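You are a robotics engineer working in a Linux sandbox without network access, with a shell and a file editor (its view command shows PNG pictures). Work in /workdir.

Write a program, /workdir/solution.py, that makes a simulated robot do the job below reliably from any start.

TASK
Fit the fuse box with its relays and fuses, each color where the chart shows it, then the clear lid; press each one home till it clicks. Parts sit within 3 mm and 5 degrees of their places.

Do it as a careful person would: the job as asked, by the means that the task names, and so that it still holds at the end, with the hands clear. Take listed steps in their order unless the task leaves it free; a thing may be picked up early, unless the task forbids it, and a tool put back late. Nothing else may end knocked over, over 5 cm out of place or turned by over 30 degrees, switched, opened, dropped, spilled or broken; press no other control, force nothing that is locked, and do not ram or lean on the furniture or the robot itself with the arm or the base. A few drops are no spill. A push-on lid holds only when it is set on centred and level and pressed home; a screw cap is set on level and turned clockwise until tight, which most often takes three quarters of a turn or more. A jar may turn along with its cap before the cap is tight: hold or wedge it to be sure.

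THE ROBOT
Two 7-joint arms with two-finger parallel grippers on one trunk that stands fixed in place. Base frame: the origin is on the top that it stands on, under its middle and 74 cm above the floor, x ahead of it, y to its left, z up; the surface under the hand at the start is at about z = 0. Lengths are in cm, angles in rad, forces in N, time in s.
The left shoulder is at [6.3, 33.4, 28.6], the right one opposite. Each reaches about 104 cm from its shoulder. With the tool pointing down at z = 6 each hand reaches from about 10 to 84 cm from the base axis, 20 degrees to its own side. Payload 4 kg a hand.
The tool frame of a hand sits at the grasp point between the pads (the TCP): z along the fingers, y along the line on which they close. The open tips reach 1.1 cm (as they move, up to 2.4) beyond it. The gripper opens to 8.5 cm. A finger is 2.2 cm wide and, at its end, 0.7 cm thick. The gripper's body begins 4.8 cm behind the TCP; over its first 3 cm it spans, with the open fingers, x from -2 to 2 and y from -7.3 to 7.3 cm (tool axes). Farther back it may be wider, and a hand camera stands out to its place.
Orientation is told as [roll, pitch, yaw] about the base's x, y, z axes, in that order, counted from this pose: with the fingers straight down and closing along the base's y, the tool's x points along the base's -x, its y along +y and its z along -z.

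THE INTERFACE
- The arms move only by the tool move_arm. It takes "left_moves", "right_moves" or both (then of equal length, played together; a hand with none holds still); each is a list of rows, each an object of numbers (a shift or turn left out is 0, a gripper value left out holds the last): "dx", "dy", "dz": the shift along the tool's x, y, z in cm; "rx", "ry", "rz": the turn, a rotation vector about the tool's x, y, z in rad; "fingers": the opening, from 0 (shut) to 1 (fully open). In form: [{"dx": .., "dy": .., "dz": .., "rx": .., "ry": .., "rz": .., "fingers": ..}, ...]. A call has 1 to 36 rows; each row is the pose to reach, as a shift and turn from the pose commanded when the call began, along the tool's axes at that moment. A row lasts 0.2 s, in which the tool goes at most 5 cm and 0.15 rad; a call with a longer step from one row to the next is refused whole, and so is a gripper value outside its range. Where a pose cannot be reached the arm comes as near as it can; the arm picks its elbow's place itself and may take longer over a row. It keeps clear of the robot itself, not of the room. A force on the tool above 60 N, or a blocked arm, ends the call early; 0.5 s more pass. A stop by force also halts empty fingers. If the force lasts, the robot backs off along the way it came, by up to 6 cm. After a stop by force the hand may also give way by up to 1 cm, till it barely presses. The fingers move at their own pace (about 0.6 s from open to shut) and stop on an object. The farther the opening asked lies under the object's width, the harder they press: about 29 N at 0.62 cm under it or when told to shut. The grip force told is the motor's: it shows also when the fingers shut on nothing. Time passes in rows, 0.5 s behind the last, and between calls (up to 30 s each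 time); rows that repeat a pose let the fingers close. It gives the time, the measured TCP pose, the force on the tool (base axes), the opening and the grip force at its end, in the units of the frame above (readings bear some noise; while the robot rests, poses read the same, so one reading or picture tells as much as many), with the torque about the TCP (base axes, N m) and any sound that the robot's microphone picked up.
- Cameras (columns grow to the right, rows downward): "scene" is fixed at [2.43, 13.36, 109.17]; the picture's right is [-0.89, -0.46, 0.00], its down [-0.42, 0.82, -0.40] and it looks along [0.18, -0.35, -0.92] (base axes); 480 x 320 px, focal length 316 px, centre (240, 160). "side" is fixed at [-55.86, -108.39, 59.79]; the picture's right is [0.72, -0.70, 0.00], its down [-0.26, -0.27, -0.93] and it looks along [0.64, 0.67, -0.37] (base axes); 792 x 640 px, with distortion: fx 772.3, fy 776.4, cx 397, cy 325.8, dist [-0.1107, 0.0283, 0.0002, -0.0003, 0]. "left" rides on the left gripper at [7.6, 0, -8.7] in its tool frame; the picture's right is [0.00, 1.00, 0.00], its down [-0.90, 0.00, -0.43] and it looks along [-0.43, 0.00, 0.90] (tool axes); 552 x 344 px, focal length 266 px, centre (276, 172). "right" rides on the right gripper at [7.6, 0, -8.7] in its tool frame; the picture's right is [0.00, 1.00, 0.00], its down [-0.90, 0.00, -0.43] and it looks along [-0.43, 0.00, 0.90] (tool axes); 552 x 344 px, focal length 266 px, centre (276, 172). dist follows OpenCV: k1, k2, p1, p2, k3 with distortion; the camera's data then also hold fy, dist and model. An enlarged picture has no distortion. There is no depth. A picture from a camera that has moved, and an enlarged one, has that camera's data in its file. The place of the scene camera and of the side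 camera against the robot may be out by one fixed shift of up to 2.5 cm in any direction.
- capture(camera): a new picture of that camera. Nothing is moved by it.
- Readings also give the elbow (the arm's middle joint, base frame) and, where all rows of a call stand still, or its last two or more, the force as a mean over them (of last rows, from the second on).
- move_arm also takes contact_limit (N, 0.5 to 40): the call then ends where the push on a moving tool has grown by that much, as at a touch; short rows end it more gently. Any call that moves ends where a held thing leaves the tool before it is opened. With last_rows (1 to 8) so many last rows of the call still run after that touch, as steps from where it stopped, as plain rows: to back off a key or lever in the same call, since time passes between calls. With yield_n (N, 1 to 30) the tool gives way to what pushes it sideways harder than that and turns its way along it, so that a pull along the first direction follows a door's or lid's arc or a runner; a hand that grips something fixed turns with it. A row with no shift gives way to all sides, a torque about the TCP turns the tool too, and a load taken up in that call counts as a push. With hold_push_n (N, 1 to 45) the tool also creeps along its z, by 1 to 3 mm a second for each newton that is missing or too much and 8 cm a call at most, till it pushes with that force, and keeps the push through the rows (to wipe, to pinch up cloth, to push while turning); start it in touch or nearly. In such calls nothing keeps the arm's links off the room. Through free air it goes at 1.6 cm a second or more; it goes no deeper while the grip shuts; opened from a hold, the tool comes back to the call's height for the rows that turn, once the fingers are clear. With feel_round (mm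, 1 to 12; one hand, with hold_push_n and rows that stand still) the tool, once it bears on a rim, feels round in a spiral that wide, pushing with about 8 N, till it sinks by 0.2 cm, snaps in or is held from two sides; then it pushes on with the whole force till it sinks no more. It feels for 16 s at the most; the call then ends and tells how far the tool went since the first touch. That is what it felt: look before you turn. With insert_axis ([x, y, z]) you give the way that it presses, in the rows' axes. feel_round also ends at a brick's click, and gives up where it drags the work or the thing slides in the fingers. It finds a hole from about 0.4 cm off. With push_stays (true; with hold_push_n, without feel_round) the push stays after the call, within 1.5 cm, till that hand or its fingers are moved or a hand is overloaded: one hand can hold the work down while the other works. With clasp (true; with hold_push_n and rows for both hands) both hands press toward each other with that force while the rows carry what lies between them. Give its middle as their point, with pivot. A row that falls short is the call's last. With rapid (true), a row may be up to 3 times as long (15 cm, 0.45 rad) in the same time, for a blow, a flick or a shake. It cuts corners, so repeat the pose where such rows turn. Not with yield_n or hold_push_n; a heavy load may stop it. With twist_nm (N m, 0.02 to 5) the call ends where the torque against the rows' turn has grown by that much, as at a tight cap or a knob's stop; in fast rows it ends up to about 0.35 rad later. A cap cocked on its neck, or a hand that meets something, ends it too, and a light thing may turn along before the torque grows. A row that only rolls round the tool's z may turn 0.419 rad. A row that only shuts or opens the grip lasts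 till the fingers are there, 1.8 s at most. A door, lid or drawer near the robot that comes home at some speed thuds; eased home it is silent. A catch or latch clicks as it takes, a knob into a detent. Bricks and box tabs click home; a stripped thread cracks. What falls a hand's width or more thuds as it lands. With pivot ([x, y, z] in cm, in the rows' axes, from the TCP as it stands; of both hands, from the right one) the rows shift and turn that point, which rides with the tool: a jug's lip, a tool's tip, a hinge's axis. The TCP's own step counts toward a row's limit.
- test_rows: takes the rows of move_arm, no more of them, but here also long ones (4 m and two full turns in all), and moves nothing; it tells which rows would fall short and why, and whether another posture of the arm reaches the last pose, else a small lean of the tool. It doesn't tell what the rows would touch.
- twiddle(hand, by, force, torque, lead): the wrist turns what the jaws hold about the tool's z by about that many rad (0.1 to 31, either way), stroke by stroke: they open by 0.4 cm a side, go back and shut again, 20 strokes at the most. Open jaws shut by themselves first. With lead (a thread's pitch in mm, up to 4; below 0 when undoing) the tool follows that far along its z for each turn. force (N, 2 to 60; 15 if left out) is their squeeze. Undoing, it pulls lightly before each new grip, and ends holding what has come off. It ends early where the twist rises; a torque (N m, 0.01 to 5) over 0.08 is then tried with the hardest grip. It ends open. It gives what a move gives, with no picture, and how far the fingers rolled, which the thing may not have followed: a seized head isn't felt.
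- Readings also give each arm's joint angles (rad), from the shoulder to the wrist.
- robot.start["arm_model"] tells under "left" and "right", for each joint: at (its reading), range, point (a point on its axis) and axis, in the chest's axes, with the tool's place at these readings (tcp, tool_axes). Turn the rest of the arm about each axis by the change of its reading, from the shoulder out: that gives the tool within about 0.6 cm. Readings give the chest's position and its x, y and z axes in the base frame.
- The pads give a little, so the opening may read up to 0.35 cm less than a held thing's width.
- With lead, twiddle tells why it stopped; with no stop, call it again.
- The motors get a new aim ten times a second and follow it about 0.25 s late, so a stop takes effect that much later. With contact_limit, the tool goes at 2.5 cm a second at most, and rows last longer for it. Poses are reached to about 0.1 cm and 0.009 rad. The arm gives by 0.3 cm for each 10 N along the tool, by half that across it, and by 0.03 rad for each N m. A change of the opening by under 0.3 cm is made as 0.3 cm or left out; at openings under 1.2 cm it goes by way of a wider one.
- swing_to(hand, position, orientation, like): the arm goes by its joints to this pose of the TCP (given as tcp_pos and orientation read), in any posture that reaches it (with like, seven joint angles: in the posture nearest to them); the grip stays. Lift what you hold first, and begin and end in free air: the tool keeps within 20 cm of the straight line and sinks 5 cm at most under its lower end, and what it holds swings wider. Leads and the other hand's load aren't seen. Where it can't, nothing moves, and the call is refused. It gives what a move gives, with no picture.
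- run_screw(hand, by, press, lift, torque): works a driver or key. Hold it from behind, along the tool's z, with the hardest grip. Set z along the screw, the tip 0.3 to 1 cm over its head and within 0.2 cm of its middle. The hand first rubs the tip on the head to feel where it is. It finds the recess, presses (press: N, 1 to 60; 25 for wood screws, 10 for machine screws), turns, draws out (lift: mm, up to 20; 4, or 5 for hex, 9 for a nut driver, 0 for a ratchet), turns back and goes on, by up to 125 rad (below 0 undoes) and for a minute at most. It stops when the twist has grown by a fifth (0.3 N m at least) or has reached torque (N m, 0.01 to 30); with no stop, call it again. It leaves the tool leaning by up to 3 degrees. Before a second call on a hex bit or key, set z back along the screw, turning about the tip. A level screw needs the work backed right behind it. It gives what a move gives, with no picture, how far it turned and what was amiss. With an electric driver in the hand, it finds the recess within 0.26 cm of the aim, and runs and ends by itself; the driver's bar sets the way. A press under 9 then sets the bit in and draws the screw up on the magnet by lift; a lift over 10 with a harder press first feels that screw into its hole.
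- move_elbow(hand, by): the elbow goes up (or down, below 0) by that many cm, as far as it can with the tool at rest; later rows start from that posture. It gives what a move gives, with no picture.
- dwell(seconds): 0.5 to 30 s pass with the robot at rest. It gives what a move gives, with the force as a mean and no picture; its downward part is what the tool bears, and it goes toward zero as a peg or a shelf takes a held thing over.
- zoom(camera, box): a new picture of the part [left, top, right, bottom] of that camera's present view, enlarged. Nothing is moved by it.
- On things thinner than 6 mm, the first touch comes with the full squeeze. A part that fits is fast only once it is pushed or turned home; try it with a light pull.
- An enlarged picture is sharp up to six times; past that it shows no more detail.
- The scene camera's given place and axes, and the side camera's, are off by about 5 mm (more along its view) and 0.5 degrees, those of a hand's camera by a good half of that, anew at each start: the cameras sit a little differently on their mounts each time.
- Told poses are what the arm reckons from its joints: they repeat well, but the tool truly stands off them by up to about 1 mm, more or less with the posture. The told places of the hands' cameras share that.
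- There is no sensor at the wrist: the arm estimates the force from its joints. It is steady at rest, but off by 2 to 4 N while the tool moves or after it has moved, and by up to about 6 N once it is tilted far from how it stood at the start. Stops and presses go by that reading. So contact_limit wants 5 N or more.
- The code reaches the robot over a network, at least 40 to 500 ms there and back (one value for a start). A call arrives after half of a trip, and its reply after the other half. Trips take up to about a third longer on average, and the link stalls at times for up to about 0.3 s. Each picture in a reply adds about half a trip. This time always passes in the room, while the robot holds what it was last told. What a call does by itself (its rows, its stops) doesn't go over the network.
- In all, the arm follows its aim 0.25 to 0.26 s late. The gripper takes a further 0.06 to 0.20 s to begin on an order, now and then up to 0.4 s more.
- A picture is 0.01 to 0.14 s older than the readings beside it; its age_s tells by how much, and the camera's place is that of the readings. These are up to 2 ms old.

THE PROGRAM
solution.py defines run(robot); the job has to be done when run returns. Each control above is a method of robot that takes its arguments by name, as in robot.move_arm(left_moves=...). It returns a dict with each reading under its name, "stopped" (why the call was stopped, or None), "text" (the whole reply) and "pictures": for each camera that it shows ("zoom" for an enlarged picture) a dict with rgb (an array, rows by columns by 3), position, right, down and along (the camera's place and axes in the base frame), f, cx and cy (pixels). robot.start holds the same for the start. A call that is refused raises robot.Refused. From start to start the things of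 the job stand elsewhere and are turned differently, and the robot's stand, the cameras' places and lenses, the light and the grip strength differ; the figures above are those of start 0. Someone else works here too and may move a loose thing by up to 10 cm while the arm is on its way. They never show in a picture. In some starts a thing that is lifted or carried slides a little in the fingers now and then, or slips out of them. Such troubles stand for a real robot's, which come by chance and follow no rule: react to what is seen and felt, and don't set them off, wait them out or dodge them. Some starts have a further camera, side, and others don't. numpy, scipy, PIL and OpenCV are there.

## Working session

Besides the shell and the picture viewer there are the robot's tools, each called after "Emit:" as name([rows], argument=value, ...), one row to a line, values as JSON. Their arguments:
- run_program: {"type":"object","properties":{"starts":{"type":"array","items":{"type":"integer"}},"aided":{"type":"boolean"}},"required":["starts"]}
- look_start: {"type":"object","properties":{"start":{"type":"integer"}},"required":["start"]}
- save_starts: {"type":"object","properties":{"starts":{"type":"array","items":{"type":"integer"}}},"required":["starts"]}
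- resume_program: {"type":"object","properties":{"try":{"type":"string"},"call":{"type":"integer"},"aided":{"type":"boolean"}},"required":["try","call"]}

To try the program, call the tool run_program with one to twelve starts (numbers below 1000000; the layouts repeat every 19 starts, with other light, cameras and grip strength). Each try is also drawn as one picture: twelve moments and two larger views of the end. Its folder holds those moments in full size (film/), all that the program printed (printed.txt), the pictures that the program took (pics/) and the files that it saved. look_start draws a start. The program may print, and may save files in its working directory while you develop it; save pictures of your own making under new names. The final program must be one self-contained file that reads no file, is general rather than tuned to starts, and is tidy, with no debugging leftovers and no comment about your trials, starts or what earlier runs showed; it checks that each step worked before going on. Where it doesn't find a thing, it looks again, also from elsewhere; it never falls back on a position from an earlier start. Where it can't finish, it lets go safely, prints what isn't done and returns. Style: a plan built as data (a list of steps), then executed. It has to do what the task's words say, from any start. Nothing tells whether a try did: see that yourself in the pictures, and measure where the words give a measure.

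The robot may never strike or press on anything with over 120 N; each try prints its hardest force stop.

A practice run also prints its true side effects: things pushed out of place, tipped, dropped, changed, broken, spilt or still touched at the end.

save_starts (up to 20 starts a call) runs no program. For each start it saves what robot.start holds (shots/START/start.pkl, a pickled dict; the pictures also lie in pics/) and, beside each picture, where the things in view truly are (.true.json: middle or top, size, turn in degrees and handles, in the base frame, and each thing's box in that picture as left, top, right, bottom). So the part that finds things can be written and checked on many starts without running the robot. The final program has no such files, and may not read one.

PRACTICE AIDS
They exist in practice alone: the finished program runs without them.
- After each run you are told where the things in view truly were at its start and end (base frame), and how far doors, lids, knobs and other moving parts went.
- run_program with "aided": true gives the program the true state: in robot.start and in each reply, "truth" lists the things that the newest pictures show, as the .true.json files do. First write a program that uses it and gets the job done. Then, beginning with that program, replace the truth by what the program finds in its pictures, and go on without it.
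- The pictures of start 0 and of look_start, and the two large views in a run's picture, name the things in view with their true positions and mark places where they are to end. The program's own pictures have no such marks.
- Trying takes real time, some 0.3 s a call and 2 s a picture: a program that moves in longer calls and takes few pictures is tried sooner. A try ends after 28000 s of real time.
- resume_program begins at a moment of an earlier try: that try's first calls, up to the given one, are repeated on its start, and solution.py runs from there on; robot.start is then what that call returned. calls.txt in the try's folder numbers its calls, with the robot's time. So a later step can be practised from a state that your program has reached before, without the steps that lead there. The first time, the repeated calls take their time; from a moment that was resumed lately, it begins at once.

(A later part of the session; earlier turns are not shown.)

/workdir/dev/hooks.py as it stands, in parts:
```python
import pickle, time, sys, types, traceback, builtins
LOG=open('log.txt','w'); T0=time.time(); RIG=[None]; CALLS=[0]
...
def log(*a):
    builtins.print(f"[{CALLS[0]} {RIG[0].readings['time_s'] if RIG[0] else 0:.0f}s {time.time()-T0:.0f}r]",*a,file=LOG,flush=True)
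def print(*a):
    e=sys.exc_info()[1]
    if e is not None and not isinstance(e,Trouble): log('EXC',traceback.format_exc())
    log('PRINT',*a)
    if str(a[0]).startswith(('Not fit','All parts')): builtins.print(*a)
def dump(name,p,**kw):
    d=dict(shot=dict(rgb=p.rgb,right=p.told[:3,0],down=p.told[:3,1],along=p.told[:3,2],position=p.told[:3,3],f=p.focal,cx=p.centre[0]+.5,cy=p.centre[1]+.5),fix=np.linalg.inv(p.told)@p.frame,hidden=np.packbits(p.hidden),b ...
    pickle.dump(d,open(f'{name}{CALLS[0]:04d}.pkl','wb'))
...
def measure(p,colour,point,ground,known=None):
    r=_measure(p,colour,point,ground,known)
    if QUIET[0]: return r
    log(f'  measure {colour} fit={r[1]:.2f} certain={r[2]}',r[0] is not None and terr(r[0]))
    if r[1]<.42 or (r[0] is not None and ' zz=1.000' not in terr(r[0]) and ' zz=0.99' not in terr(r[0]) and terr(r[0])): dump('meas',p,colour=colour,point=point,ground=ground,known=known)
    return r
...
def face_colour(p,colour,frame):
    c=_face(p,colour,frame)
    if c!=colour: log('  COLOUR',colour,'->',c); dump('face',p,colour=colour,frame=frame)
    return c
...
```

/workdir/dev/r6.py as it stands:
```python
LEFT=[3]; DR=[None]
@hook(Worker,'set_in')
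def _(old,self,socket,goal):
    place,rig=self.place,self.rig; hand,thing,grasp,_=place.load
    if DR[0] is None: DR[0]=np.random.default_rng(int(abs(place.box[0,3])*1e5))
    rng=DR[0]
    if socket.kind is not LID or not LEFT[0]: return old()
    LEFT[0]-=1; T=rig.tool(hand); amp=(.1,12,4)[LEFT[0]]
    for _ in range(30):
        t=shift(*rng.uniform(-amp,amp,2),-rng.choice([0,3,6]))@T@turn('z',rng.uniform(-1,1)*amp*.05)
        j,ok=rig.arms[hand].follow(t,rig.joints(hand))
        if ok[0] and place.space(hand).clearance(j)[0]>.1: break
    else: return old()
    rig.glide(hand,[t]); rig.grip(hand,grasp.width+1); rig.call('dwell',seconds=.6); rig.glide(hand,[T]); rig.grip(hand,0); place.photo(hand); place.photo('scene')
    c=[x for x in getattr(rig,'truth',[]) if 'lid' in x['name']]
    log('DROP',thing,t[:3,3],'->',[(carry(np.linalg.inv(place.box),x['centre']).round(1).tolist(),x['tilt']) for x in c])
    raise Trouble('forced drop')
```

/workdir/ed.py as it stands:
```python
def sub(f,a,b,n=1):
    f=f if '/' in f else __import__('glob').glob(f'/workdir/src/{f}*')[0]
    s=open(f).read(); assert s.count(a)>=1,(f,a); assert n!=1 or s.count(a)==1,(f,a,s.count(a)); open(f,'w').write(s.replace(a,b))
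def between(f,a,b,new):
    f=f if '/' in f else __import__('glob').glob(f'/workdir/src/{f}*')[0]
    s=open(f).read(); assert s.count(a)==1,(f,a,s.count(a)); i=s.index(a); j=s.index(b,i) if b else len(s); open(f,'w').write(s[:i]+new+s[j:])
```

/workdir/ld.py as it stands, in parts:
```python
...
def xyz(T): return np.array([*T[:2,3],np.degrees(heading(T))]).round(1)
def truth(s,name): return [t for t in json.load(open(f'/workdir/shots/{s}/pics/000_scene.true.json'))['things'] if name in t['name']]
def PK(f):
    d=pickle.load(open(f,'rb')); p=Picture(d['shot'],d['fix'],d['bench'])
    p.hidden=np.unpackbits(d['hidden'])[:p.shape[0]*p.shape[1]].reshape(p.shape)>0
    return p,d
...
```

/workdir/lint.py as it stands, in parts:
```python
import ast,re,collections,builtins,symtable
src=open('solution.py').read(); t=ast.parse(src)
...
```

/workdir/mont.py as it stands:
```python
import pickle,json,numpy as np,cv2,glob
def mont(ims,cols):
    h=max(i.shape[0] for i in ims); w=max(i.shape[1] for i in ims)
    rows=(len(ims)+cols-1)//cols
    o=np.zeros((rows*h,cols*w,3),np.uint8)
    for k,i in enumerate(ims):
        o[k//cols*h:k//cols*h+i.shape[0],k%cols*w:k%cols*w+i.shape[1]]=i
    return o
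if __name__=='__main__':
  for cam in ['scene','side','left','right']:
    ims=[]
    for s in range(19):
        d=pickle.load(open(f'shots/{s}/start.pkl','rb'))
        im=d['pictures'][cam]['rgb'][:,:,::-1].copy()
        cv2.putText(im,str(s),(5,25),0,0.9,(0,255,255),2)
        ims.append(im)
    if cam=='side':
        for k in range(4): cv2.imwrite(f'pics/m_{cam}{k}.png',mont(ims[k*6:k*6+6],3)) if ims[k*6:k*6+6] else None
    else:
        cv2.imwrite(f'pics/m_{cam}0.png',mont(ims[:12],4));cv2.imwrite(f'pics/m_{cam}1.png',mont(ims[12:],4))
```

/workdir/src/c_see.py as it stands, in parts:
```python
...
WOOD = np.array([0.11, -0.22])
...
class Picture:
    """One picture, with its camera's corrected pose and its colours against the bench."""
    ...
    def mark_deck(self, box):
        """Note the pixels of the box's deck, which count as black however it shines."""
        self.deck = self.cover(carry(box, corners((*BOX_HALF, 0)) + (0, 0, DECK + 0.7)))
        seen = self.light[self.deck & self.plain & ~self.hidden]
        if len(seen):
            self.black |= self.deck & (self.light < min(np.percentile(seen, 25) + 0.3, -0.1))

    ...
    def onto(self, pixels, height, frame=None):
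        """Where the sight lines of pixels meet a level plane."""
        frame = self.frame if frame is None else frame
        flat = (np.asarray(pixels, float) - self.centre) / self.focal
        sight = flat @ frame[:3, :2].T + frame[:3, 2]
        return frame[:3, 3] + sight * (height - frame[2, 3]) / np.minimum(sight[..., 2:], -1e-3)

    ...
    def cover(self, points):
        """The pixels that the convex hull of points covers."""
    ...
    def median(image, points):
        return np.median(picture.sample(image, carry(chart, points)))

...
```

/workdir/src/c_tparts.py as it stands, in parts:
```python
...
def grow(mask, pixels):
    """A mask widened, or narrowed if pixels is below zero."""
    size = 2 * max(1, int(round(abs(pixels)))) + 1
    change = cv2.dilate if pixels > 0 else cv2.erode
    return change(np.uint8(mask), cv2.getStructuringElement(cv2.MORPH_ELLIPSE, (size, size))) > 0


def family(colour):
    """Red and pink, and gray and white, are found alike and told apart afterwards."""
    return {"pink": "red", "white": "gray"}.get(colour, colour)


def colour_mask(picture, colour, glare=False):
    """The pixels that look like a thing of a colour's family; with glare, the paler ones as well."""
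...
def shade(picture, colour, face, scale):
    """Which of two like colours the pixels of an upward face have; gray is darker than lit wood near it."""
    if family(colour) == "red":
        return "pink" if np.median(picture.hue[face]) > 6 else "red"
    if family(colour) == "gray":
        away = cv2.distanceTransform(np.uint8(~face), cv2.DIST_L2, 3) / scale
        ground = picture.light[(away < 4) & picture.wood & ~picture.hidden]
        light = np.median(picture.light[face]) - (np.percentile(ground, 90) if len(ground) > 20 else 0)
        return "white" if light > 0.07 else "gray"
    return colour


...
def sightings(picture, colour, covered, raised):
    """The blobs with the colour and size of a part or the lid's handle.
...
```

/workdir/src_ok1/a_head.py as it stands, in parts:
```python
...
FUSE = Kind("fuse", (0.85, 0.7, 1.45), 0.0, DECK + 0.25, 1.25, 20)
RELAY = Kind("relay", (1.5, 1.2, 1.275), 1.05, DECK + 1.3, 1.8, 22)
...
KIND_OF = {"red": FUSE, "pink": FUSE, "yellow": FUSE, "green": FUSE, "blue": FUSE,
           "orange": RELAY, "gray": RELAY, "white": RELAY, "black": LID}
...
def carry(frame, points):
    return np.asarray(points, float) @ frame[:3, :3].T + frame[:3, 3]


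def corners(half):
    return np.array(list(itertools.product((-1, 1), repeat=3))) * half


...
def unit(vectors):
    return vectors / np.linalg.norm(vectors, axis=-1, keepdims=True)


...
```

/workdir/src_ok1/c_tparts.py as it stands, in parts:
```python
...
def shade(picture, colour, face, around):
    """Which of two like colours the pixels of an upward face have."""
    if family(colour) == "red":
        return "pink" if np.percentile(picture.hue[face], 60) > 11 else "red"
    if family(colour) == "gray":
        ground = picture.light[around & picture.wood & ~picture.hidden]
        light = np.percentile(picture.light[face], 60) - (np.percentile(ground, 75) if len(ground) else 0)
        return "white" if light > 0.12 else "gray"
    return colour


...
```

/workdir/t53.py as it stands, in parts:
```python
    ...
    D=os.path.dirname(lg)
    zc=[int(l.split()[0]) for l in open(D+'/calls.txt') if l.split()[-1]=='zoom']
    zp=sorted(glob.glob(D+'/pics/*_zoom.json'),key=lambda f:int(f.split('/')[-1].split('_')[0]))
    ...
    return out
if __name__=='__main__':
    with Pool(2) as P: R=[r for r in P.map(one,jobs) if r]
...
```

```bash
cd /workdir && cat > t54.py <<'E'
import pickle,numpy as np,cv2
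R=pickle.load(open('/workdir/gw.pkl','rb'))
np.set_printoptions(precision=3,suppress=True,linewidth=200)
W=np.array([-.11,.22]); W/=np.linalg.norm(W)
c=np.array([r['c']=='white' for r in R]); 
F={'l90_4':[r['light'][1]-r[4][4] for r in R],'l75_4':[r['light'][1]-r[4][3] for r in R],'l50_4':[r['light'][1]-r[4][2] for r in R],'l90_2.5':[r['light'][1]-r[2.5][4] for r in R],'l75_2.5':[r['light'][1]-r[2.5][3] for r in R],'l90_1.5':[r['light'][1]-r[1.5][4] for r in R],'l':[r['light'][1] for r in R],'tint':[r['tint']@W for r in R]}
F={k:np.array(v) for k,v in F.items()}
for k in (2,3,4,6): F[f'mix{k}']=F['l90_4']-k*(F['tint']-.23)
for k,v in F.items(): print(k,'gray',np.nanpercentile(v[~c],[0,1,5,50,95,99,100]),'white',np.nanpercentile(v[c],[0,1,5,50,95,99,100]))
im=np.full((700,900,3),255,np.uint8)
for x,y,w in zip(F['l90_4'],F['tint'],c):
    if np.isfinite(x): cv2.circle(im,(int(450+x*900),int(350-(y-.22)*3000)),3,(0,0,255) if w else (90,90,90),-1)
cv2.line(im,(450+63,0),(450+63,700),(255,0,0)); cv2.line(im,(0,320),(900,320),(255,0,0)); cv2.imwrite('pics/a.png',im)
for r,v,t in zip(R,F['l90_4'],F['tint']):
    if (r['c']=='white' and (v<.1 or t>.225)) or (r['c']=='gray' and (v>0 or t<.235)): print(r['f'],r['c'],r['pos'],round(v,3),round(t,3),r['rgb'])
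E
python3 t54.py
```

```text
l90_4 gray [-0.451 -0.371 -0.321 -0.201 -0.115 -0.047  0.003] white [0.083 0.115 0.154 0.25  0.306 0.321 0.347]
l75_4 gray [-0.359 -0.317 -0.264 -0.162 -0.045  0.012  0.11 ] white [0.127 0.16  0.203 0.279 0.345 0.373 0.416]
l50_4 gray [-0.286 -0.245 -0.211 -0.104  0.072  0.249  0.386] white [0.152 0.209 0.254 0.33  0.426 0.468 0.506]
l90_2.5 gray [-0.365 -0.34  -0.282 -0.175 -0.082 -0.015  0.052] white [0.118 0.131 0.182 0.271 0.327 0.349 0.37 ]
l75_2.5 gray [-0.303 -0.278 -0.233 -0.137 -0.008  0.085  0.229] white [0.131 0.174 0.214 0.303 0.372 0.389 0.422]
l90_1.5 gray [-0.331 -0.295 -0.233 -0.144 -0.002  0.114  0.328] white [0.125 0.153 0.206 0.297 0.366 0.381 0.427]
l gray [-0.374 -0.276 -0.229 -0.116  0.069  0.183  0.337] white [0.134 0.176 0.231 0.32  0.436 0.47  0.523]
tint gray [0.218 0.227 0.236 0.259 0.277 0.281 0.289] white [0.132 0.141 0.166 0.195 0.214 0.218 0.231]
mix2 gray [-0.516 -0.427 -0.38  -0.259 -0.17  -0.089 -0.072] white [0.155 0.173 0.236 0.319 0.376 0.42  0.442]
mix3 gray [-0.549 -0.463 -0.411 -0.289 -0.192 -0.118 -0.087] white [0.172 0.192 0.255 0.356 0.444 0.483 0.505]
mix4 gray [-0.581 -0.498 -0.449 -0.318 -0.202 -0.123 -0.086] white [0.183 0.223 0.288 0.387 0.53  0.56  0.568]
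mix6 gray [-0.647 -0.562 -0.521 -0.375 -0.223 -0.123 -0.08 ] white [0.181 0.273 0.341 0.454 0.67  0.727 0.74 ]
runs/015_start4/pics/362_zoom.json white [17.361 26.255  1.2  ] 0.185 0.231 [223. 210. 185.]
runs/019_start22/pics/169_zoom.json gray [51.002 21.355  2.325] -0.121 0.231 [154. 157. 163.]
runs/020_start22/pics/108_zoom.json gray [54.371 -3.913  1.2  ] 0.003 0.267 [135. 140. 148.]
runs/020_start22/pics/459_zoom.json gray [49.267 16.158  2.325] -0.131 0.227 [140. 142. 148.]
runs/020_start25/pics/082_zoom.json gray [13.177  2.594  1.2  ] -0.143 0.234 [174. 168. 171.]
runs/020_start25/pics/936_zoom.json gray [45.577 19.212  1.275] -0.275 0.222 [173. 167. 169.]
runs/021_start7/pics/199_zoom.json gray [3.661 9.668 1.2  ] -0.192 0.231 [138. 140. 142.]
runs/022_start2/pics/129_zoom.json gray [ 8.829 16.755  2.325] -0.329 0.233 [171. 168. 168.]
runs/022_start2/pics/273_zoom.json gray [ 36.373 -12.03    2.325] -0.229 0.232 [175. 168. 166.]
runs/022_start2/pics/277_zoom.json gray [ 36.295 -12.057   2.325] -0.215 0.227 [183. 175. 174.]
runs/022_start5/pics/199_zoom.json gray [45.242 24.117  1.2  ] -0.16 0.233 [150. 154. 163.]
runs/022_start7/pics/547_zoom.json gray [3.642 9.69  1.2  ] -0.189 0.231 [132. 135. 136.]
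runs/023_start45/pics/301_zoom.json gray [2.811 9.39  1.2  ] -0.103 0.226 [163. 161. 161.]
runs/023_start45/pics/310_zoom.json gray [2.574 9.383 1.2  ] -0.201 0.225 [142. 142. 144.]
runs/023_start55/pics/400_zoom.json gray [ 44.58  -18.103   2.325] -0.254 0.235 [146. 150. 152.]
runs/024_start64/pics/266_zoom.json gray [3.177 9.17  1.2  ] -0.093 0.228 [166. 168. 170.]
runs/024_start64/pics/275_zoom.json gray [3.09  9.643 1.2  ] -0.2 0.234 [120. 123. 127.]
runs/024_start67/pics/246_zoom.json gray [72.891 22.78   1.2  ] -0.182 0.235 [162. 164. 172.]
runs/024_start68/pics/090_zoom.json gray [72.933 16.851  1.2  ] -0.153 0.218 [145. 146. 155.]
runs/025_start69/pics/174_zoom.json gray [61.597 22.785  1.2  ] -0.226 0.231 [145. 154. 158.]
runs/025_start73/pics/1095_zoom.json white [ 3.475 15.324  1.2  ] 0.083 0.194 [178. 170. 160.]
```

View /workdir/pics/a.png

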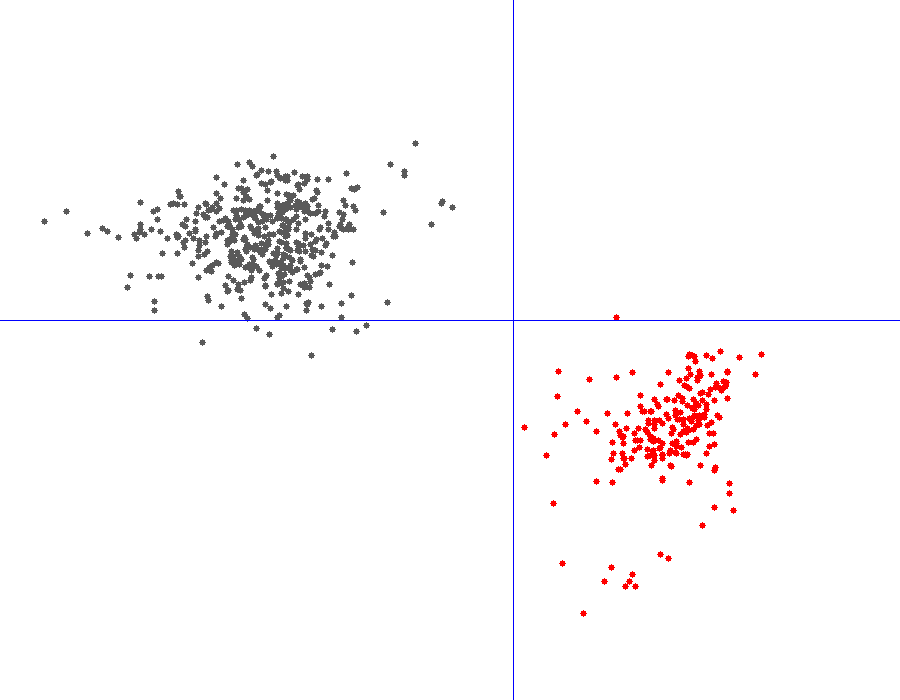

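```bash
cd /workdir && cat > t55.py <<'E'
from ld import *
def val(picture,colour,frame):
    half = np.array(KIND_OF[colour].half)
    tops = carry(frame, corners(half))
    face = picture.cover(tops[tops[:, 2] > frame[2, 3]])
    scale = picture.scale(frame[:3, 3])
    face = grow(face, -0.15 * scale) & ~picture.hidden
    own = face & colour_mask(picture, colour, True)
    if own.sum()<5: return None
    away = cv2.distanceTransform(np.uint8(~own), cv2.DIST_L2, 3) / scale
    ground = picture.light[(away < 4) & picture.wood & ~picture.hidden]
    l=np.median(picture.light[own])-(np.percentile(ground,90) if len(ground)>20 else 0)
    t=np.median(picture.tint[own]@unit(-WOOD))
    return f'l={l:.2f} raw={np.median(picture.light[own]):.2f} n={len(ground)/scale**2:.1f} t={t:.3f} mix={l-3*(t-.23):.2f} wood={picture.wood.mean():.2f}'
for f in sorted(glob.glob('runs/02[2-5]_*/face*.pkl')):
    p,d=PK(f)
    if family(d['colour'])!='gray': continue
    c=face_colour(p,d['colour'],d['frame'])
    if c is None: continue
    tr=[t for t in d['truth'] or [] if 'relay' in t['name']]
    t=min(tr,key=lambda t:np.linalg.norm(np.array(t['centre'])-d['frame'][:3,3])) if tr else None
    print(f[5:],c,t and t['name'],d['frame'][:3,3].round(1),val(p,d['colour'],d['frame']))
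E
python3 t55.py
```

```text
022_start15/face0131.pkl white gray relay [31.3 24.   6.3] l=0.27 raw=0.05 n=1.4 t=0.248 mix=0.22 wood=0.06
022_start15/face0140.pkl gray gray relay [31.3 24.   6.3] l=-0.12 raw=-0.07 n=21.7 t=0.265 mix=-0.23 wood=0.42
022_start2/face0536.pkl white white relay [ 18.1 -12.    1.2] l=0.20 raw=0.24 n=63.8 t=0.145 mix=0.46 wood=0.86
022_start2/face0591.pkl white white relay [36.1 -9.   1.2] l=0.12 raw=0.31 n=63.7 t=0.149 mix=0.37 wood=0.85
022_start2/face0678.pkl white white relay [ 18.5 -12.3   1.3] l=0.19 raw=0.25 n=63.3 t=0.141 mix=0.46 wood=0.86
022_start2/face0682.pkl white white relay [ 18.4 -12.2   1.2] l=0.15 raw=0.19 n=63.0 t=0.132 mix=0.44 wood=0.95
022_start2/face0694.pkl white white relay [ 18.3 -12.3   1.2] l=0.23 raw=0.26 n=87.0 t=0.143 mix=0.49 wood=0.93
022_start2/face3020.pkl white white relay [ 18.4 -12.2   1.2] l=0.20 raw=0.23 n=63.6 t=0.141 mix=0.47 wood=0.92
022_start2/face3029.pkl white white relay [ 18.4 -12.2   1.2] l=0.23 raw=0.24 n=85.4 t=0.141 mix=0.49 wood=0.96
022_start2/face3033.pkl white white relay [ 18.4 -12.3   1.2] l=0.17 raw=0.23 n=65.6 t=0.143 mix=0.43 wood=0.89
022_start2/face3062.pkl white white relay [27.1 -9.   2.3] l=0.18 raw=0.21 n=69.4 t=0.148 mix=0.43 wood=0.92
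022_start5/face0131.pkl gray gray relay [57.5  3.7  6.3] l=0.05 raw=-0.05 n=2.5 t=0.235 mix=0.03 wood=0.21
022_start5/face0135.pkl white gray relay [57.5  3.7  6.3] l=0.09 raw=0.10 n=1.7 t=0.234 mix=0.08 wood=0.07
022_start5/face0318.pkl gray gray relay [54.  -9.1  2.3] l=-0.18 raw=-0.08 n=64.7 t=0.247 mix=-0.24 wood=0.90
022_start5/face0353.pkl white gray relay [49.9  8.1  5.2] l=0.31 raw=0.15 n=0.0 t=0.237 mix=0.29 wood=0.01
022_start5/face0362.pkl gray gray relay [49.9  8.   5.2] l=-0.15 raw=-0.12 n=9.1 t=0.227 mix=-0.14 wood=0.21
022_start5/face0366.pkl gray gray relay [49.9  8.   5.2] l=-0.31 raw=-0.00 n=0.1 t=0.230 mix=-0.31 wood=0.00
022_start5/face0380.pkl gray gray relay [45.1 24.   1.2] l=-0.24 raw=-0.12 n=60.8 t=0.252 mix=-0.30 wood=0.82
022_start5/face0540.pkl white gray relay [44.8  1.1  6.3] l=0.30 raw=0.04 n=5.8 t=0.244 mix=0.26 wood=0.37
022_start6/face0159.pkl white gray relay [28.5  6.4  6.3] l=0.25 raw=0.25 n=6.0 t=0.269 mix=0.13 wood=0.16
022_start6/face0168.pkl gray gray relay [28.5  6.4  6.3] l=-0.17 raw=-0.13 n=34.4 t=0.255 mix=-0.25 wood=0.52
022_start7/face0156.pkl white gray relay [28.7 -1.2  6.3] l=0.15 raw=0.23 n=8.4 t=0.257 mix=0.07 wood=0.15
022_start7/face0165.pkl gray gray relay [28.3 -2.1  6.3] l=-0.15 raw=-0.07 n=27.2 t=0.240 mix=-0.18 wood=0.46
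023_start39/face0887.pkl white gray relay [ 28.7 -15.2   5.3] l=0.13 raw=-0.12 n=11.1 t=0.246 mix=0.08 wood=0.53
023_start39/face0890.pkl white gray relay [ 28.7 -15.2   5.3] l=0.08 raw=-0.04 n=26.4 t=0.261 mix=-0.02 wood=0.50
024_start58/face0815.pkl white gray relay [28.4 -0.8  5.3] l=0.27 raw=-0.07 n=4.7 t=0.265 mix=0.17 wood=0.52
024_start64/face0731.pkl white gray relay [28.4 -0.7  5.3] l=0.17 raw=-0.12 n=5.7 t=0.241 mix=0.13 wood=0.58
025_start73/face0226.pkl gray white relay [ 3.9 15.3  1.2] l=0.02 raw=0.06 n=64.0 t=0.195 mix=0.13 wood=0.86
025_start73/face0235.pkl white white relay [ 3.9 15.3  1.2] l=0.08 raw=0.18 n=85.1 t=0.192 mix=0.20 wood=0.95
025_start73/face0242.pkl gray white relay [ 3.8 15.2  1.2] l=0.06 raw=0.11 n=66.2 t=0.185 mix=0.19 wood=0.88
025_start73/face1029.pkl white white relay [ 3.8 15.2  1.2] l=0.20 raw=0.22 n=63.8 t=0.200 mix=0.29 wood=0.87
```

```bash
cd /workdir && cat src/d_rig.py | sed -n 1,133p; grep -n "def photo" -A32 src/e_place.py
```

```text
# ---------------------------------------------------------------------------- the robot's controls

FULL_OPENING = 8.5


class Rig:
    """The robot's controls in terms of poses, with its last readings and its cameras' fixes."""

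    def __init__(self, robot):
        self.robot, self.readings = robot, robot.start
        chest = pose(np.array(robot.start["chest axes"]).T, robot.start["chest position"])
        self.arms = {hand: Arm(robot.start["arm_model"][hand], chest) for hand in HANDS}
        self.aim = {hand: self.tool(hand) for hand in HANDS}
        self.fix = {camera: np.eye(4) for camera in (*HANDS, "scene")}
        self.bench = {}
        self.clicked = False

    def tool(self, hand):
        rotation = Rotation.from_euler("xyz", self.readings[hand + "_orientation"]).as_matrix()
        return pose(rotation, self.readings[hand + "_tcp_pos"]) @ DOWN

    def joints(self, hand):
        return np.array(self.readings[hand + "_joint angles"])

    def opening(self, hand):
        return self.readings[hand + "_width"]

    def call(self, control, **arguments):
        try:
            reply = getattr(self.robot, control)(**arguments)
        except self.robot.Refused as refusal:
            raise Trouble(f"{control} was refused: {refusal}") from None
        if "left_tcp_pos" in reply:
            self.readings = reply
        self.clicked |= any(sound in str(reply.get("heard")) for sound in ("click", "snap"))
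        return reply

    def shoot(self, camera, point=None, radius=None, wide=None):
        """A picture: the whole view, or enlarged to a radius round a point of the wide picture."""
        if point is None:
            shot = self.call("capture", camera=camera)["pictures"][camera]
        else:
            size = np.array(wide.shape[::-1], float)
            half = size / 2 * np.clip(2 * radius * wide.scale(point) / size[1], 1 / 6, 1)
            middle = np.clip(wide.project(point), half, size - half)
            box = [float(v) for v in np.append(middle - half, middle + half)]
            shot = self.call("zoom", camera=camera, box=box)["pictures"]["zoom"]
        picture = Picture(shot, self.fix[camera], self.bench.get(camera))
        self.bench[camera] = picture.bench
        return picture

    def swing(self, hand, joints):
        """Go straight by the joints, in pieces that keep the tool near a straight line and are not refused."""
        line = np.linspace(self.joints(hand), joints, 13)
        tools = self.arms[hand].forward(line)[0]
        path, reply = tools[:, :3, 3], None
        stray = np.linalg.norm(path - np.linspace(path[0], path[-1], len(path)), axis=1).max()
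        if stray < 12 and path[:, 2].min() > min(path[0, 2], path[-1, 2]) - 3:
            orientation = Rotation.from_matrix((tools[-1] @ DOWN)[:3, :3]).as_euler("xyz")
            with suppress(Trouble):
                reply = self.call("swing_to", hand=hand, position=path[-1].tolist(),
                                  orientation=orientation.tolist(), like=line[-1].tolist())
        if reply:
            self.aim[hand] = self.tool(hand) if reply["stopped"] else tools[-1]
            self.check(hand, tools[-1], reply)
        elif np.abs(line[-1] - line[0]).max() < 0.3:
            self.glide(hand, tools[4::4])
        else:
            self.swing(hand, line[6])
            self.swing(hand, joints)

    def play(self, hand, path, step=2.0, opening=None, **feel):
        """Send the rows that lead along straight lines through the poses of path."""
        rows, start, last = [], self.aim[hand], np.zeros(6)
        for target in path:
            move = difference(start, target)
            count = max(np.linalg.norm(move[:3] - last[:3]) / step, np.linalg.norm(move[3:] - last[3:]) / 0.1)
            rows += list(np.linspace(last, move, int(count) + 2)[1:])
            last = move
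        if len(rows) > 36:
            return self.play(hand, path, step * 1.2, opening, **feel)
        rows = [dict(zip(("dx", "dy", "dz", "rx", "ry", "rz"), map(float, row))) for row in rows]
        if opening is not None:
            rows = [dict(row, fingers=float(np.clip(opening / FULL_OPENING, 0, 1))) for row in rows]
        reply = self.call("move_arm", **{hand + "_moves": rows}, **feel)
        self.aim[hand] = self.tool(hand) if reply["stopped"] or "out of reach" in reply["text"] else path[-1]
        return reply

    def glide(self, hand, path, step=2.0, opening=None, **feel):
        """Go through the poses of path, or with a contact limit up to a touch."""
        reply = self.play(hand, path, step, opening, **feel)
        if not (feel and "force on the tool changed" in (reply["stopped"] or "")):
            self.check(hand, path[-1], reply)

    def lower(self, hand, tool, step, force, slack=0.25):
        """Go toward a pose below till something is touched; gives how far above it the tool then is.

        A touch more than slack above the pose counts only if it comes again at that height.
        """
        for _ in range(4):
            before = self.tool(hand)[2, 3]
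            self.glide(hand, [tool], step, contact_limit=force)
            height = self.tool(hand)[2, 3]
            if height < tool[2, 3] + slack or height > before - 0.12:
                break
        return height - tool[2, 3]

    def feel_in(self, hand, force):
        """Feel round from where the held thing touches till it sinks in, and push it on down."""
        self.call("move_arm", **{hand + "_moves": [{"dz": 0.0}] * 2}, hold_push_n=force, feel_round=5,
                  insert_axis=(-self.aim[hand][2, :3]).tolist())
        self.aim[hand] = self.tool(hand)

    def push(self, hand, force):
        """Push down with up to a force, and ease off again."""
        start = self.tool(hand)
        if not self.play(hand, [shift(z=-1 - force / 25) @ self.aim[hand]], 0.1, contact_limit=force)["stopped"]:
            self.play(hand, [shift(z=(self.tool(hand) - start)[2, 3]) @ start])

    def check(self, hand, target, reply):
        """Make sure that a move has arrived; what is left of an earlier push only sets the aim right."""
        miss = difference(target, self.tool(hand))
        off = max(np.linalg.norm(miss[:3]) / 0.4, np.linalg.norm(miss[3:]) / 0.025)
        free = np.linalg.norm(reply[hand + "_contact_force"]) < 8
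        if free and off > 1:
            self.aim[hand] = self.tool(hand)
        if reply["stopped"] or off > (3.5 if free and "out of reach" not in reply["text"] else 1.2):
            raise Trouble(f"the {hand} hand did not get there: {reply['stopped'] or 'it fell short'}")

    def grip(self, hand, opening):
        """Move the fingers alone; gives the opening at which they stand."""
        self.call("move_arm", **{hand + "_moves": [{"fingers": float(np.clip(opening / FULL_OPENING, 0, 1))}] * 2})
        return self.opening(hand)
265:    def photo(self, camera, point=None, radius=None, wide=None):
266-        """A picture in which the pixels that the robot itself covers are marked hidden."""
267-        picture = self.rig.shoot(camera, point, radius, wide)
268-        rods = list(MAST_RODS)
269-        for hand, arm in self.rig.arms.items():
270-            rods += arm.rods(self.rig.joints(hand))[:3 if hand == camera else 5]
271-        picture.hidden = picture.cover_rods(rods) | picture.cover_blocks(MAST_BLOCKS)
272-        if camera in HANDS:
273-            for points in finger_hulls(self.rig.opening(camera)):
274-                picture.hidden |= picture.cover(carry(self.rig.tool(camera), points))
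275-        if self.load:
276-            picture.hidden |= picture.cover_blocks(self.carried().blocks(), 0.3)
277-        if self.box is not None:
278-            picture.mark_deck(self.box)
279-        return picture
```

```bash
cd /workdir && cat > t56.py <<'E'
from ld import *
import re,types
from PIL import Image
class U(pickle.Unpickler):
    def find_class(self,m,n):
        import ld
        return getattr(ld,n) if hasattr(ld,n) and not m.startswith(('numpy','collections','builtins')) else super().find_class(m,n)
def cues(picture,own,scale):
    away = cv2.distanceTransform(np.uint8(~own), cv2.DIST_L2, 3) / scale
    ground = picture.light[(away < 4) & picture.wood & ~picture.hidden]
    raw=np.median(picture.light[own])
    return raw-(np.percentile(ground,90) if len(ground)>20 else 0),raw,len(ground)/scale**2,np.median(picture.tint[own]@unit(-WOOD)),picture.clipped[own].mean()
def own_of(picture,frame):
    tops = carry(frame, corners(np.array(RELAY.half))); face = picture.cover(tops[tops[:, 2] > frame[2, 3]]); scale = picture.scale(frame[:3, 3])
    face = grow(face, -0.15 * scale) & ~picture.hidden
    own=face & colour_mask(picture,'gray',True)
    return (own,scale) if own.sum()>max(5,.55*face.sum()) else None
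def shots(D,a,b,job):
    calls=[(int(l.split()[0]),l.split()[-1]) for l in open(D+'/calls.txt') if l.split()[-1] in('zoom','capture')]
    ps=sorted([f for f in glob.glob(D+'/pics/*.json') if not f.endswith('true.json') and int(f.split('/')[-1].split('_')[0])>0],key=lambda f:int(f.split('/')[-1].split('_')[0]))
    if len(ps)!=len(calls): print('skip',D,len(ps),len(calls)); return
    bench=dict(job.rig.bench)
    for (n,k),f in zip(calls,ps):
        if k=='capture': cam=f.split('_')[-1][:-5]
        if a<n<=b:
            d=json.load(open(f)); d['rgb']=np.array(Image.open(f[:-5]+'.png').convert('RGB')); p=Picture(d,job.rig.fix[cam],bench.get(cam)); bench[cam]=p.bench; p.mark_deck(job.place.box)
            yield n,k,cam,p
if __name__=='__main__':
  out=[]
  for lg in sorted(glob.glob('runs/02[0-5]*/log.txt')):
    D=os.path.dirname(lg); st=[(int(m[1]),m[2]) for m in (re.match(r'\[(\d+) .*STEP (.*)',l) for l in open(lg)) if m]
    for (a,n),(b,_) in zip(st,st[1:]):
        if n.startswith('check the') and os.path.exists(f'{D}/state{a:04d}.pkl'):
            try: job=U(open(f'{D}/state{a:04d}.pkl','rb')).load()[1]
            except Exception as e: print(D,repr(e)[:80]); continue
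            for c,k,cam,p in shots(D,a,b,job):
                if k=='zoom':
                    for t in job.place.fitted.values():
                        if family(t.colour)=='gray' and (o:=own_of(p,t.frame)): out.append((D,c,t.colour,*cues(p,*o)))
  pickle.dump(out,open('gw2.pkl','wb'))
  for c in ('gray','white'):
    v=np.array([o[3:] for o in out if o[2]==c]); print(c,len(v)); print(np.percentile(v,[0,2,10,50,90,98,100],axis=0).T)
E
python3 t56.py
```

```text
gray 87
[[-0.539 -0.52  -0.238 -0.175  0.034  0.14   0.273]
 [-0.525 -0.43  -0.212 -0.148 -0.044  0.021  0.195]
 [ 4.276  5.402 11.506 26.121 36.502 41.042 45.993]
 [ 0.159  0.176  0.224  0.244  0.259  0.269  0.27 ]
 [ 0.     0.     0.     0.     0.     0.     0.   ]]
white 43
[[ 0.154  0.208  0.231  0.337  0.604  0.676  0.769]
 [ 0.233  0.233  0.267  0.31   0.389  0.451  0.473]
 [ 8.934  9.307 11.118 17.672 22.744 29.03  29.438]
 [ 0.149  0.153  0.17   0.188  0.203  0.225  0.231]
 [ 0.     0.     0.     0.     0.811  0.861  0.876]]
```

```bash
cd /workdir && cat > t57.py <<'E'
from t56 import *
W=unit(-WOOD)
A=[(r['c'],r['light'][1]-r[4][4],r['light'][1],r['tint']@W) for r in pickle.load(open('gw.pkl','rb'))]
B=[(o[2],o[3],o[4],o[6]) for o in pickle.load(open('gw2.pkl','rb'))]
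C=[]
for f in sorted(glob.glob('runs/02[2-5]_*/face*.pkl')):
    p,d=PK(f)
    if family(d['colour'])!='gray' or face_colour(p,d['colour'],d['frame']) is None: continue
    t=min([t for t in d['truth'] if 'relay' in t['name']],key=lambda t:np.linalg.norm(np.array(t['centre'])-d['frame'][:3,3]))
    c=cues(p,*own_of(p,d['frame'])); C.append((t['name'].split()[0],c[0],c[1],c[3]))
for k in (0,2,3,4,5,6):
  for floor in (-9,0,.05):
    s=''
    for S in (A,B,C):
        w=np.array([x[0]=='white' for x in S]); l,raw,t=np.array([x[1:] for x in S]).T
        v=np.fmin(l,raw-floor)-k*(t-.23)
        s+=f'  gray {np.sort(v[~w])[-3:].round(2)} white {np.sort(v[w])[:2].round(2)}'
    print(k,floor,s)
E
python3 t57.py
```

```text
0 -9   gray [-0.01 -0.01  0.  ] white [0.08 0.11]  gray [0.13 0.17 0.27] white [0.15 0.22]  gray [0.27 0.3  0.31] white [0.02 0.06]
0 0   gray [-0.01 -0.01  0.  ] white [0.08 0.11]  gray [-0.04  0.    0.07] white [0.15 0.22]  gray [0.15 0.15 0.25] white [0.02 0.06]
0 0.05   gray [-0.01 -0.01  0.  ] white [0.08 0.1 ]  gray [-0.07 -0.05  0.07] white [0.15 0.18]  gray [0.1  0.15 0.2 ] white [0.01 0.06]
2 -9   gray [-0.08 -0.08 -0.07] white [0.15 0.15]  gray [0.1  0.15 0.2 ] white [0.26 0.28]  gray [0.23 0.27 0.29] white [0.09 0.15]
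2 0   gray [-0.08 -0.08 -0.07] white [0.15 0.15]  gray [-0.1  -0.02  0.07] white [0.26 0.28]  gray [0.09 0.14 0.17] white [0.09 0.15]
2 0.05   gray [-0.08 -0.08 -0.07] white [0.15 0.15]  gray [-0.14 -0.07  0.07] white [0.26 0.27]  gray [0.09 0.09 0.12] white [0.08 0.15]
3 -9   gray [-0.09 -0.09 -0.09] white [0.17 0.18]  gray [0.1  0.13 0.17] white [0.3  0.31]  gray [0.22 0.26 0.29] white [0.13 0.19]
3 0   gray [-0.09 -0.09 -0.09] white [0.17 0.18]  gray [-0.09 -0.04  0.07] white [0.3  0.31]  gray [0.08 0.13 0.13] white [0.13 0.19]
3 0.05   gray [-0.12 -0.11 -0.09] white [0.17 0.18]  gray [-0.09 -0.09  0.07] white [0.29 0.3 ]  gray [0.07 0.08 0.08] white [0.11 0.19]
4 -9   gray [-0.09 -0.09 -0.09] white [0.18 0.19]  gray [0.1  0.12 0.13] white [0.33 0.34]  gray [0.2  0.24 0.28] white [0.16 0.24]
4 0   gray [-0.09 -0.09 -0.09] white [0.18 0.19]  gray [-0.05 -0.05  0.07] white [0.33 0.34]  gray [0.08 0.09 0.12] white [0.16 0.24]
4 0.05   gray [-0.12 -0.11 -0.09] white [0.18 0.19]  gray [-0.07 -0.05  0.07] white [0.32 0.33]  gray [0.04 0.04 0.07] white [0.15 0.24]
5 -9   gray [-0.09 -0.08 -0.08] white [0.18 0.21]  gray [0.09 0.1  0.11] white [0.34 0.35]  gray [0.18 0.23 0.27] white [0.2  0.28]
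5 0   gray [-0.09 -0.08 -0.08] white [0.18 0.21]  gray [-0.02  0.    0.07] white [0.34 0.35]  gray [0.05 0.07 0.12] white [0.2  0.28]
5 0.05   gray [-0.11 -0.1  -0.09] white [0.18 0.21]  gray [-0.03  0.    0.07] white [0.34 0.35]  gray [0.01 0.03 0.07] white [0.18 0.28]
6 -9   gray [-0.08 -0.08 -0.08] white [0.18 0.22]  gray [0.08 0.09 0.1 ] white [0.34 0.38]  gray [0.16 0.22 0.27] white [0.23 0.31]
6 0   gray [-0.08 -0.08 -0.08] white [0.18 0.22]  gray [0.03 0.05 0.08] white [0.34 0.38]  gray [0.01 0.07 0.11] white [0.23 0.31]
6 0.05   gray [-0.11 -0.1  -0.08] white [0.18 0.22]  gray [0.03 0.05 0.08] white [0.34 0.38]  gray [-0.01  0.02  0.06] white [0.22 0.31]
```

```bash
cd /workdir && cp -r src src_bak4 && python3 - <<'E'
from ed import *
sub('c_t','''    """Which of two like colours the pixels of an upward face have; gray is darker than lit wood near it."""''','''    """Which of two like colours the pixels of an upward face have.

    Gray is darker than the lit wood near it, and bluer than white.
    """''')
sub('c_t','''        light = np.median(picture.light[face]) - (np.percentile(ground, 90) if len(ground) > 20 else 0)
        return "white" if light > 0.07 else "gray"
''','''        light = np.median(picture.light[face]) - max(np.percentile(ground, 90) if len(ground) > 20 else 0, 0.05)
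        warmth = 0.21 - np.median(picture.tint[face] @ unit(-WOOD))
        return "white" if light + 4 * warmth > 0 else "gray"
''')
E
cat > t58.py <<'E'
from t56 import *
import ld
from multiprocessing import Pool
new=ld.shade
def old(picture,colour,face,scale):
    if family(colour)!='gray': return new(picture,colour,face,scale)
    return 'white' if cues(picture,face,scale)[0]>.07 else 'gray'
def one(lg):
    D=os.path.dirname(lg); st=[(int(m[1]),m[2]) for m in (re.match(r'\[(\d+) .*STEP (.*)',l) for l in open(lg)) if m]
    s=int(D.split('start')[1])%19; out=Counter()
    T={}
    for f in glob.glob(f'shots/{s}/pics/*.true.json'):
        for t in json.load(open(f))['things']:
            if t['name'].split()[-1] in('relay','fuse'): T[tuple(np.round(t['centre'][:2]))]=t['name'].split()[0]
    for (a,n),(b,_) in zip(st,st[1:]):
        if n.startswith('find the parts'):
            try: job=U(open(f'{D}/state{b:04d}.pkl','rb')).load()[1]
            except Exception as e: continue
            for c,k,cam,p in shots(D,a+3,b,job):
                for name,fn in (('old',old),('new',new)):
                    ld.shade=fn
                    for col in ('gray','red'):
                        for x in sightings(p,col,np.zeros(p.shape,bool),p.deck):
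                            m=[v for q,v in T.items() if family(v)==col and np.linalg.norm(x.point[:2]-q)<2.2]
                            if m and x.sound: out[name,cam=='scene',m[0],x.colour]+=1
    return out
if __name__=='__main__':
    with Pool(2) as P: tot=sum(P.map(one,sorted(glob.glob('runs/02[3-5]*/log.txt'))),Counter())
    for k in sorted(tot): print(k,tot[k])
E
OMP_NUM_THREADS=1 timeout 570 python3 t58.py
```

```text
('new', False, 'gray', 'gray') 84
('new', False, 'pink', 'pink') 97
('new', False, 'red', 'red') 75
('new', False, 'white', 'white') 36
('new', True, 'gray', 'gray') 279
('new', True, 'gray', 'white') 1
('new', True, 'pink', 'pink') 327
('new', True, 'pink', 'red') 2
('new', True, 'red', 'red') 314
('new', True, 'white', 'white') 125
('old', False, 'gray', 'gray') 84
('old', False, 'pink', 'pink') 97
('old', False, 'red', 'red') 75
('old', False, 'white', 'white') 36
('old', True, 'gray', 'gray') 280
('old', True, 'pink', 'pink') 327
('old', True, 'pink', 'red') 2
('old', True, 'red', 'red') 314
('old', True, 'white', 'gray') 1
('old', True, 'white', 'white') 124
```

```bash
cd /workdir && cat > t59.py <<'E'
from ld import *
import re
from PIL import Image
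from multiprocessing import Pool
def J(f):
    d=json.load(open(f)); d['rgb']=np.array(Image.open(f[:-5]+'.png').convert('RGB')); return Picture(d,np.eye(4))
jobs=[]
for lg in sorted(glob.glob('runs/02[3-5]*/log.txt')):
    D=os.path.dirname(lg)
    zc=[int(l.split()[0]) for l in open(D+'/calls.txt') if l.split()[-1]=='zoom']
    zp=sorted(glob.glob(D+'/pics/*_zoom.json'),key=lambda f:int(f.split('/')[-1].split('_')[0]))
    if len(zc)!=len(zp): continue
    Z=dict(zip(zc,zp))
    for line in open(lg):
        m=re.match(r'\[(\d+) .*measure (red|pink) fit=(\S+) .*true (red|pink) fuse d=\[(.*?)\].*tilt=(\d+)',line)
        if m and float(m[3])>.45 and int(m[1]) in Z: jobs.append((Z[int(m[1])],m[4],int(m[6])))
def one(j):
    f,c,tilt=j; p=J(f)
    ctr=np.array(p.shape[::-1])/2
    pt=p.onto(ctr,.7 if tilt else 1.45)
    if p.wood.mean()<.3: return None
    fr,fit,_=measure(p,'red',pt,0)
    if fit<.45: return None
    tops=carry(fr,corners(np.array(FUSE.half))); face=p.cover(tops[tops[:,2]>fr[2,3]]); s=p.scale(fr[:3,3])
    face=grow(face,-.15*s); own=face&colour_mask(p,'red',True)
    if own.sum()<.4*face.sum(): return None
    return f,c,np.median(p.hue[own]),np.median(p.vivid[own]),np.median(p.light[own]),p.clipped[own].mean()
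if __name__=='__main__':
    print(len(jobs))
    with Pool(2) as P: R=[r for r in P.map(one,jobs) if r]
    pickle.dump(R,open('rp.pkl','wb'))
    for c in ('red','pink'):
        v=np.array([r[2:] for r in R if r[1]==c]); print(c,len(v)); print(np.percentile(v,[0,1,5,50,95,99,100],axis=0).T)
E
OMP_NUM_THREADS=1 timeout 575 python3 t59.py; grep -c "COLOUR \(red -> pink\|pink -> red\)" runs/02[2-5]*/log.txt | grep -v ":0"
```

```text
580
red 280
[[-11.566  -5.687  -4.804  -3.661  -2.308  -1.504  -1.154]
 [  0.442   0.522   0.714   1.238   1.378   1.434   1.513]
 [ -1.344  -1.27   -1.21   -1.025  -0.502  -0.228   0.119]
 [  0.      0.      0.      0.      0.      0.133   0.999]]
pink 264
[[12.894 13.526 15.76  20.185 22.69  23.187 23.64 ]
 [ 0.328  0.371  0.443  0.574  0.616  0.626  0.638]
 [-0.398 -0.33  -0.273 -0.198 -0.021  0.057  0.074]
 [ 0.     0.     0.     0.     0.3    0.97   1.   ]]
runs/022_start8/log.txt:203
runs/023_start48/log.txt:1
runs/025_start75/log.txt:1
```

```bash
cd /workdir && ./mk && python3 lint.py; ./mk dev/hooks.py dev/r6.py
```

```text
unused run
unused __str__
```

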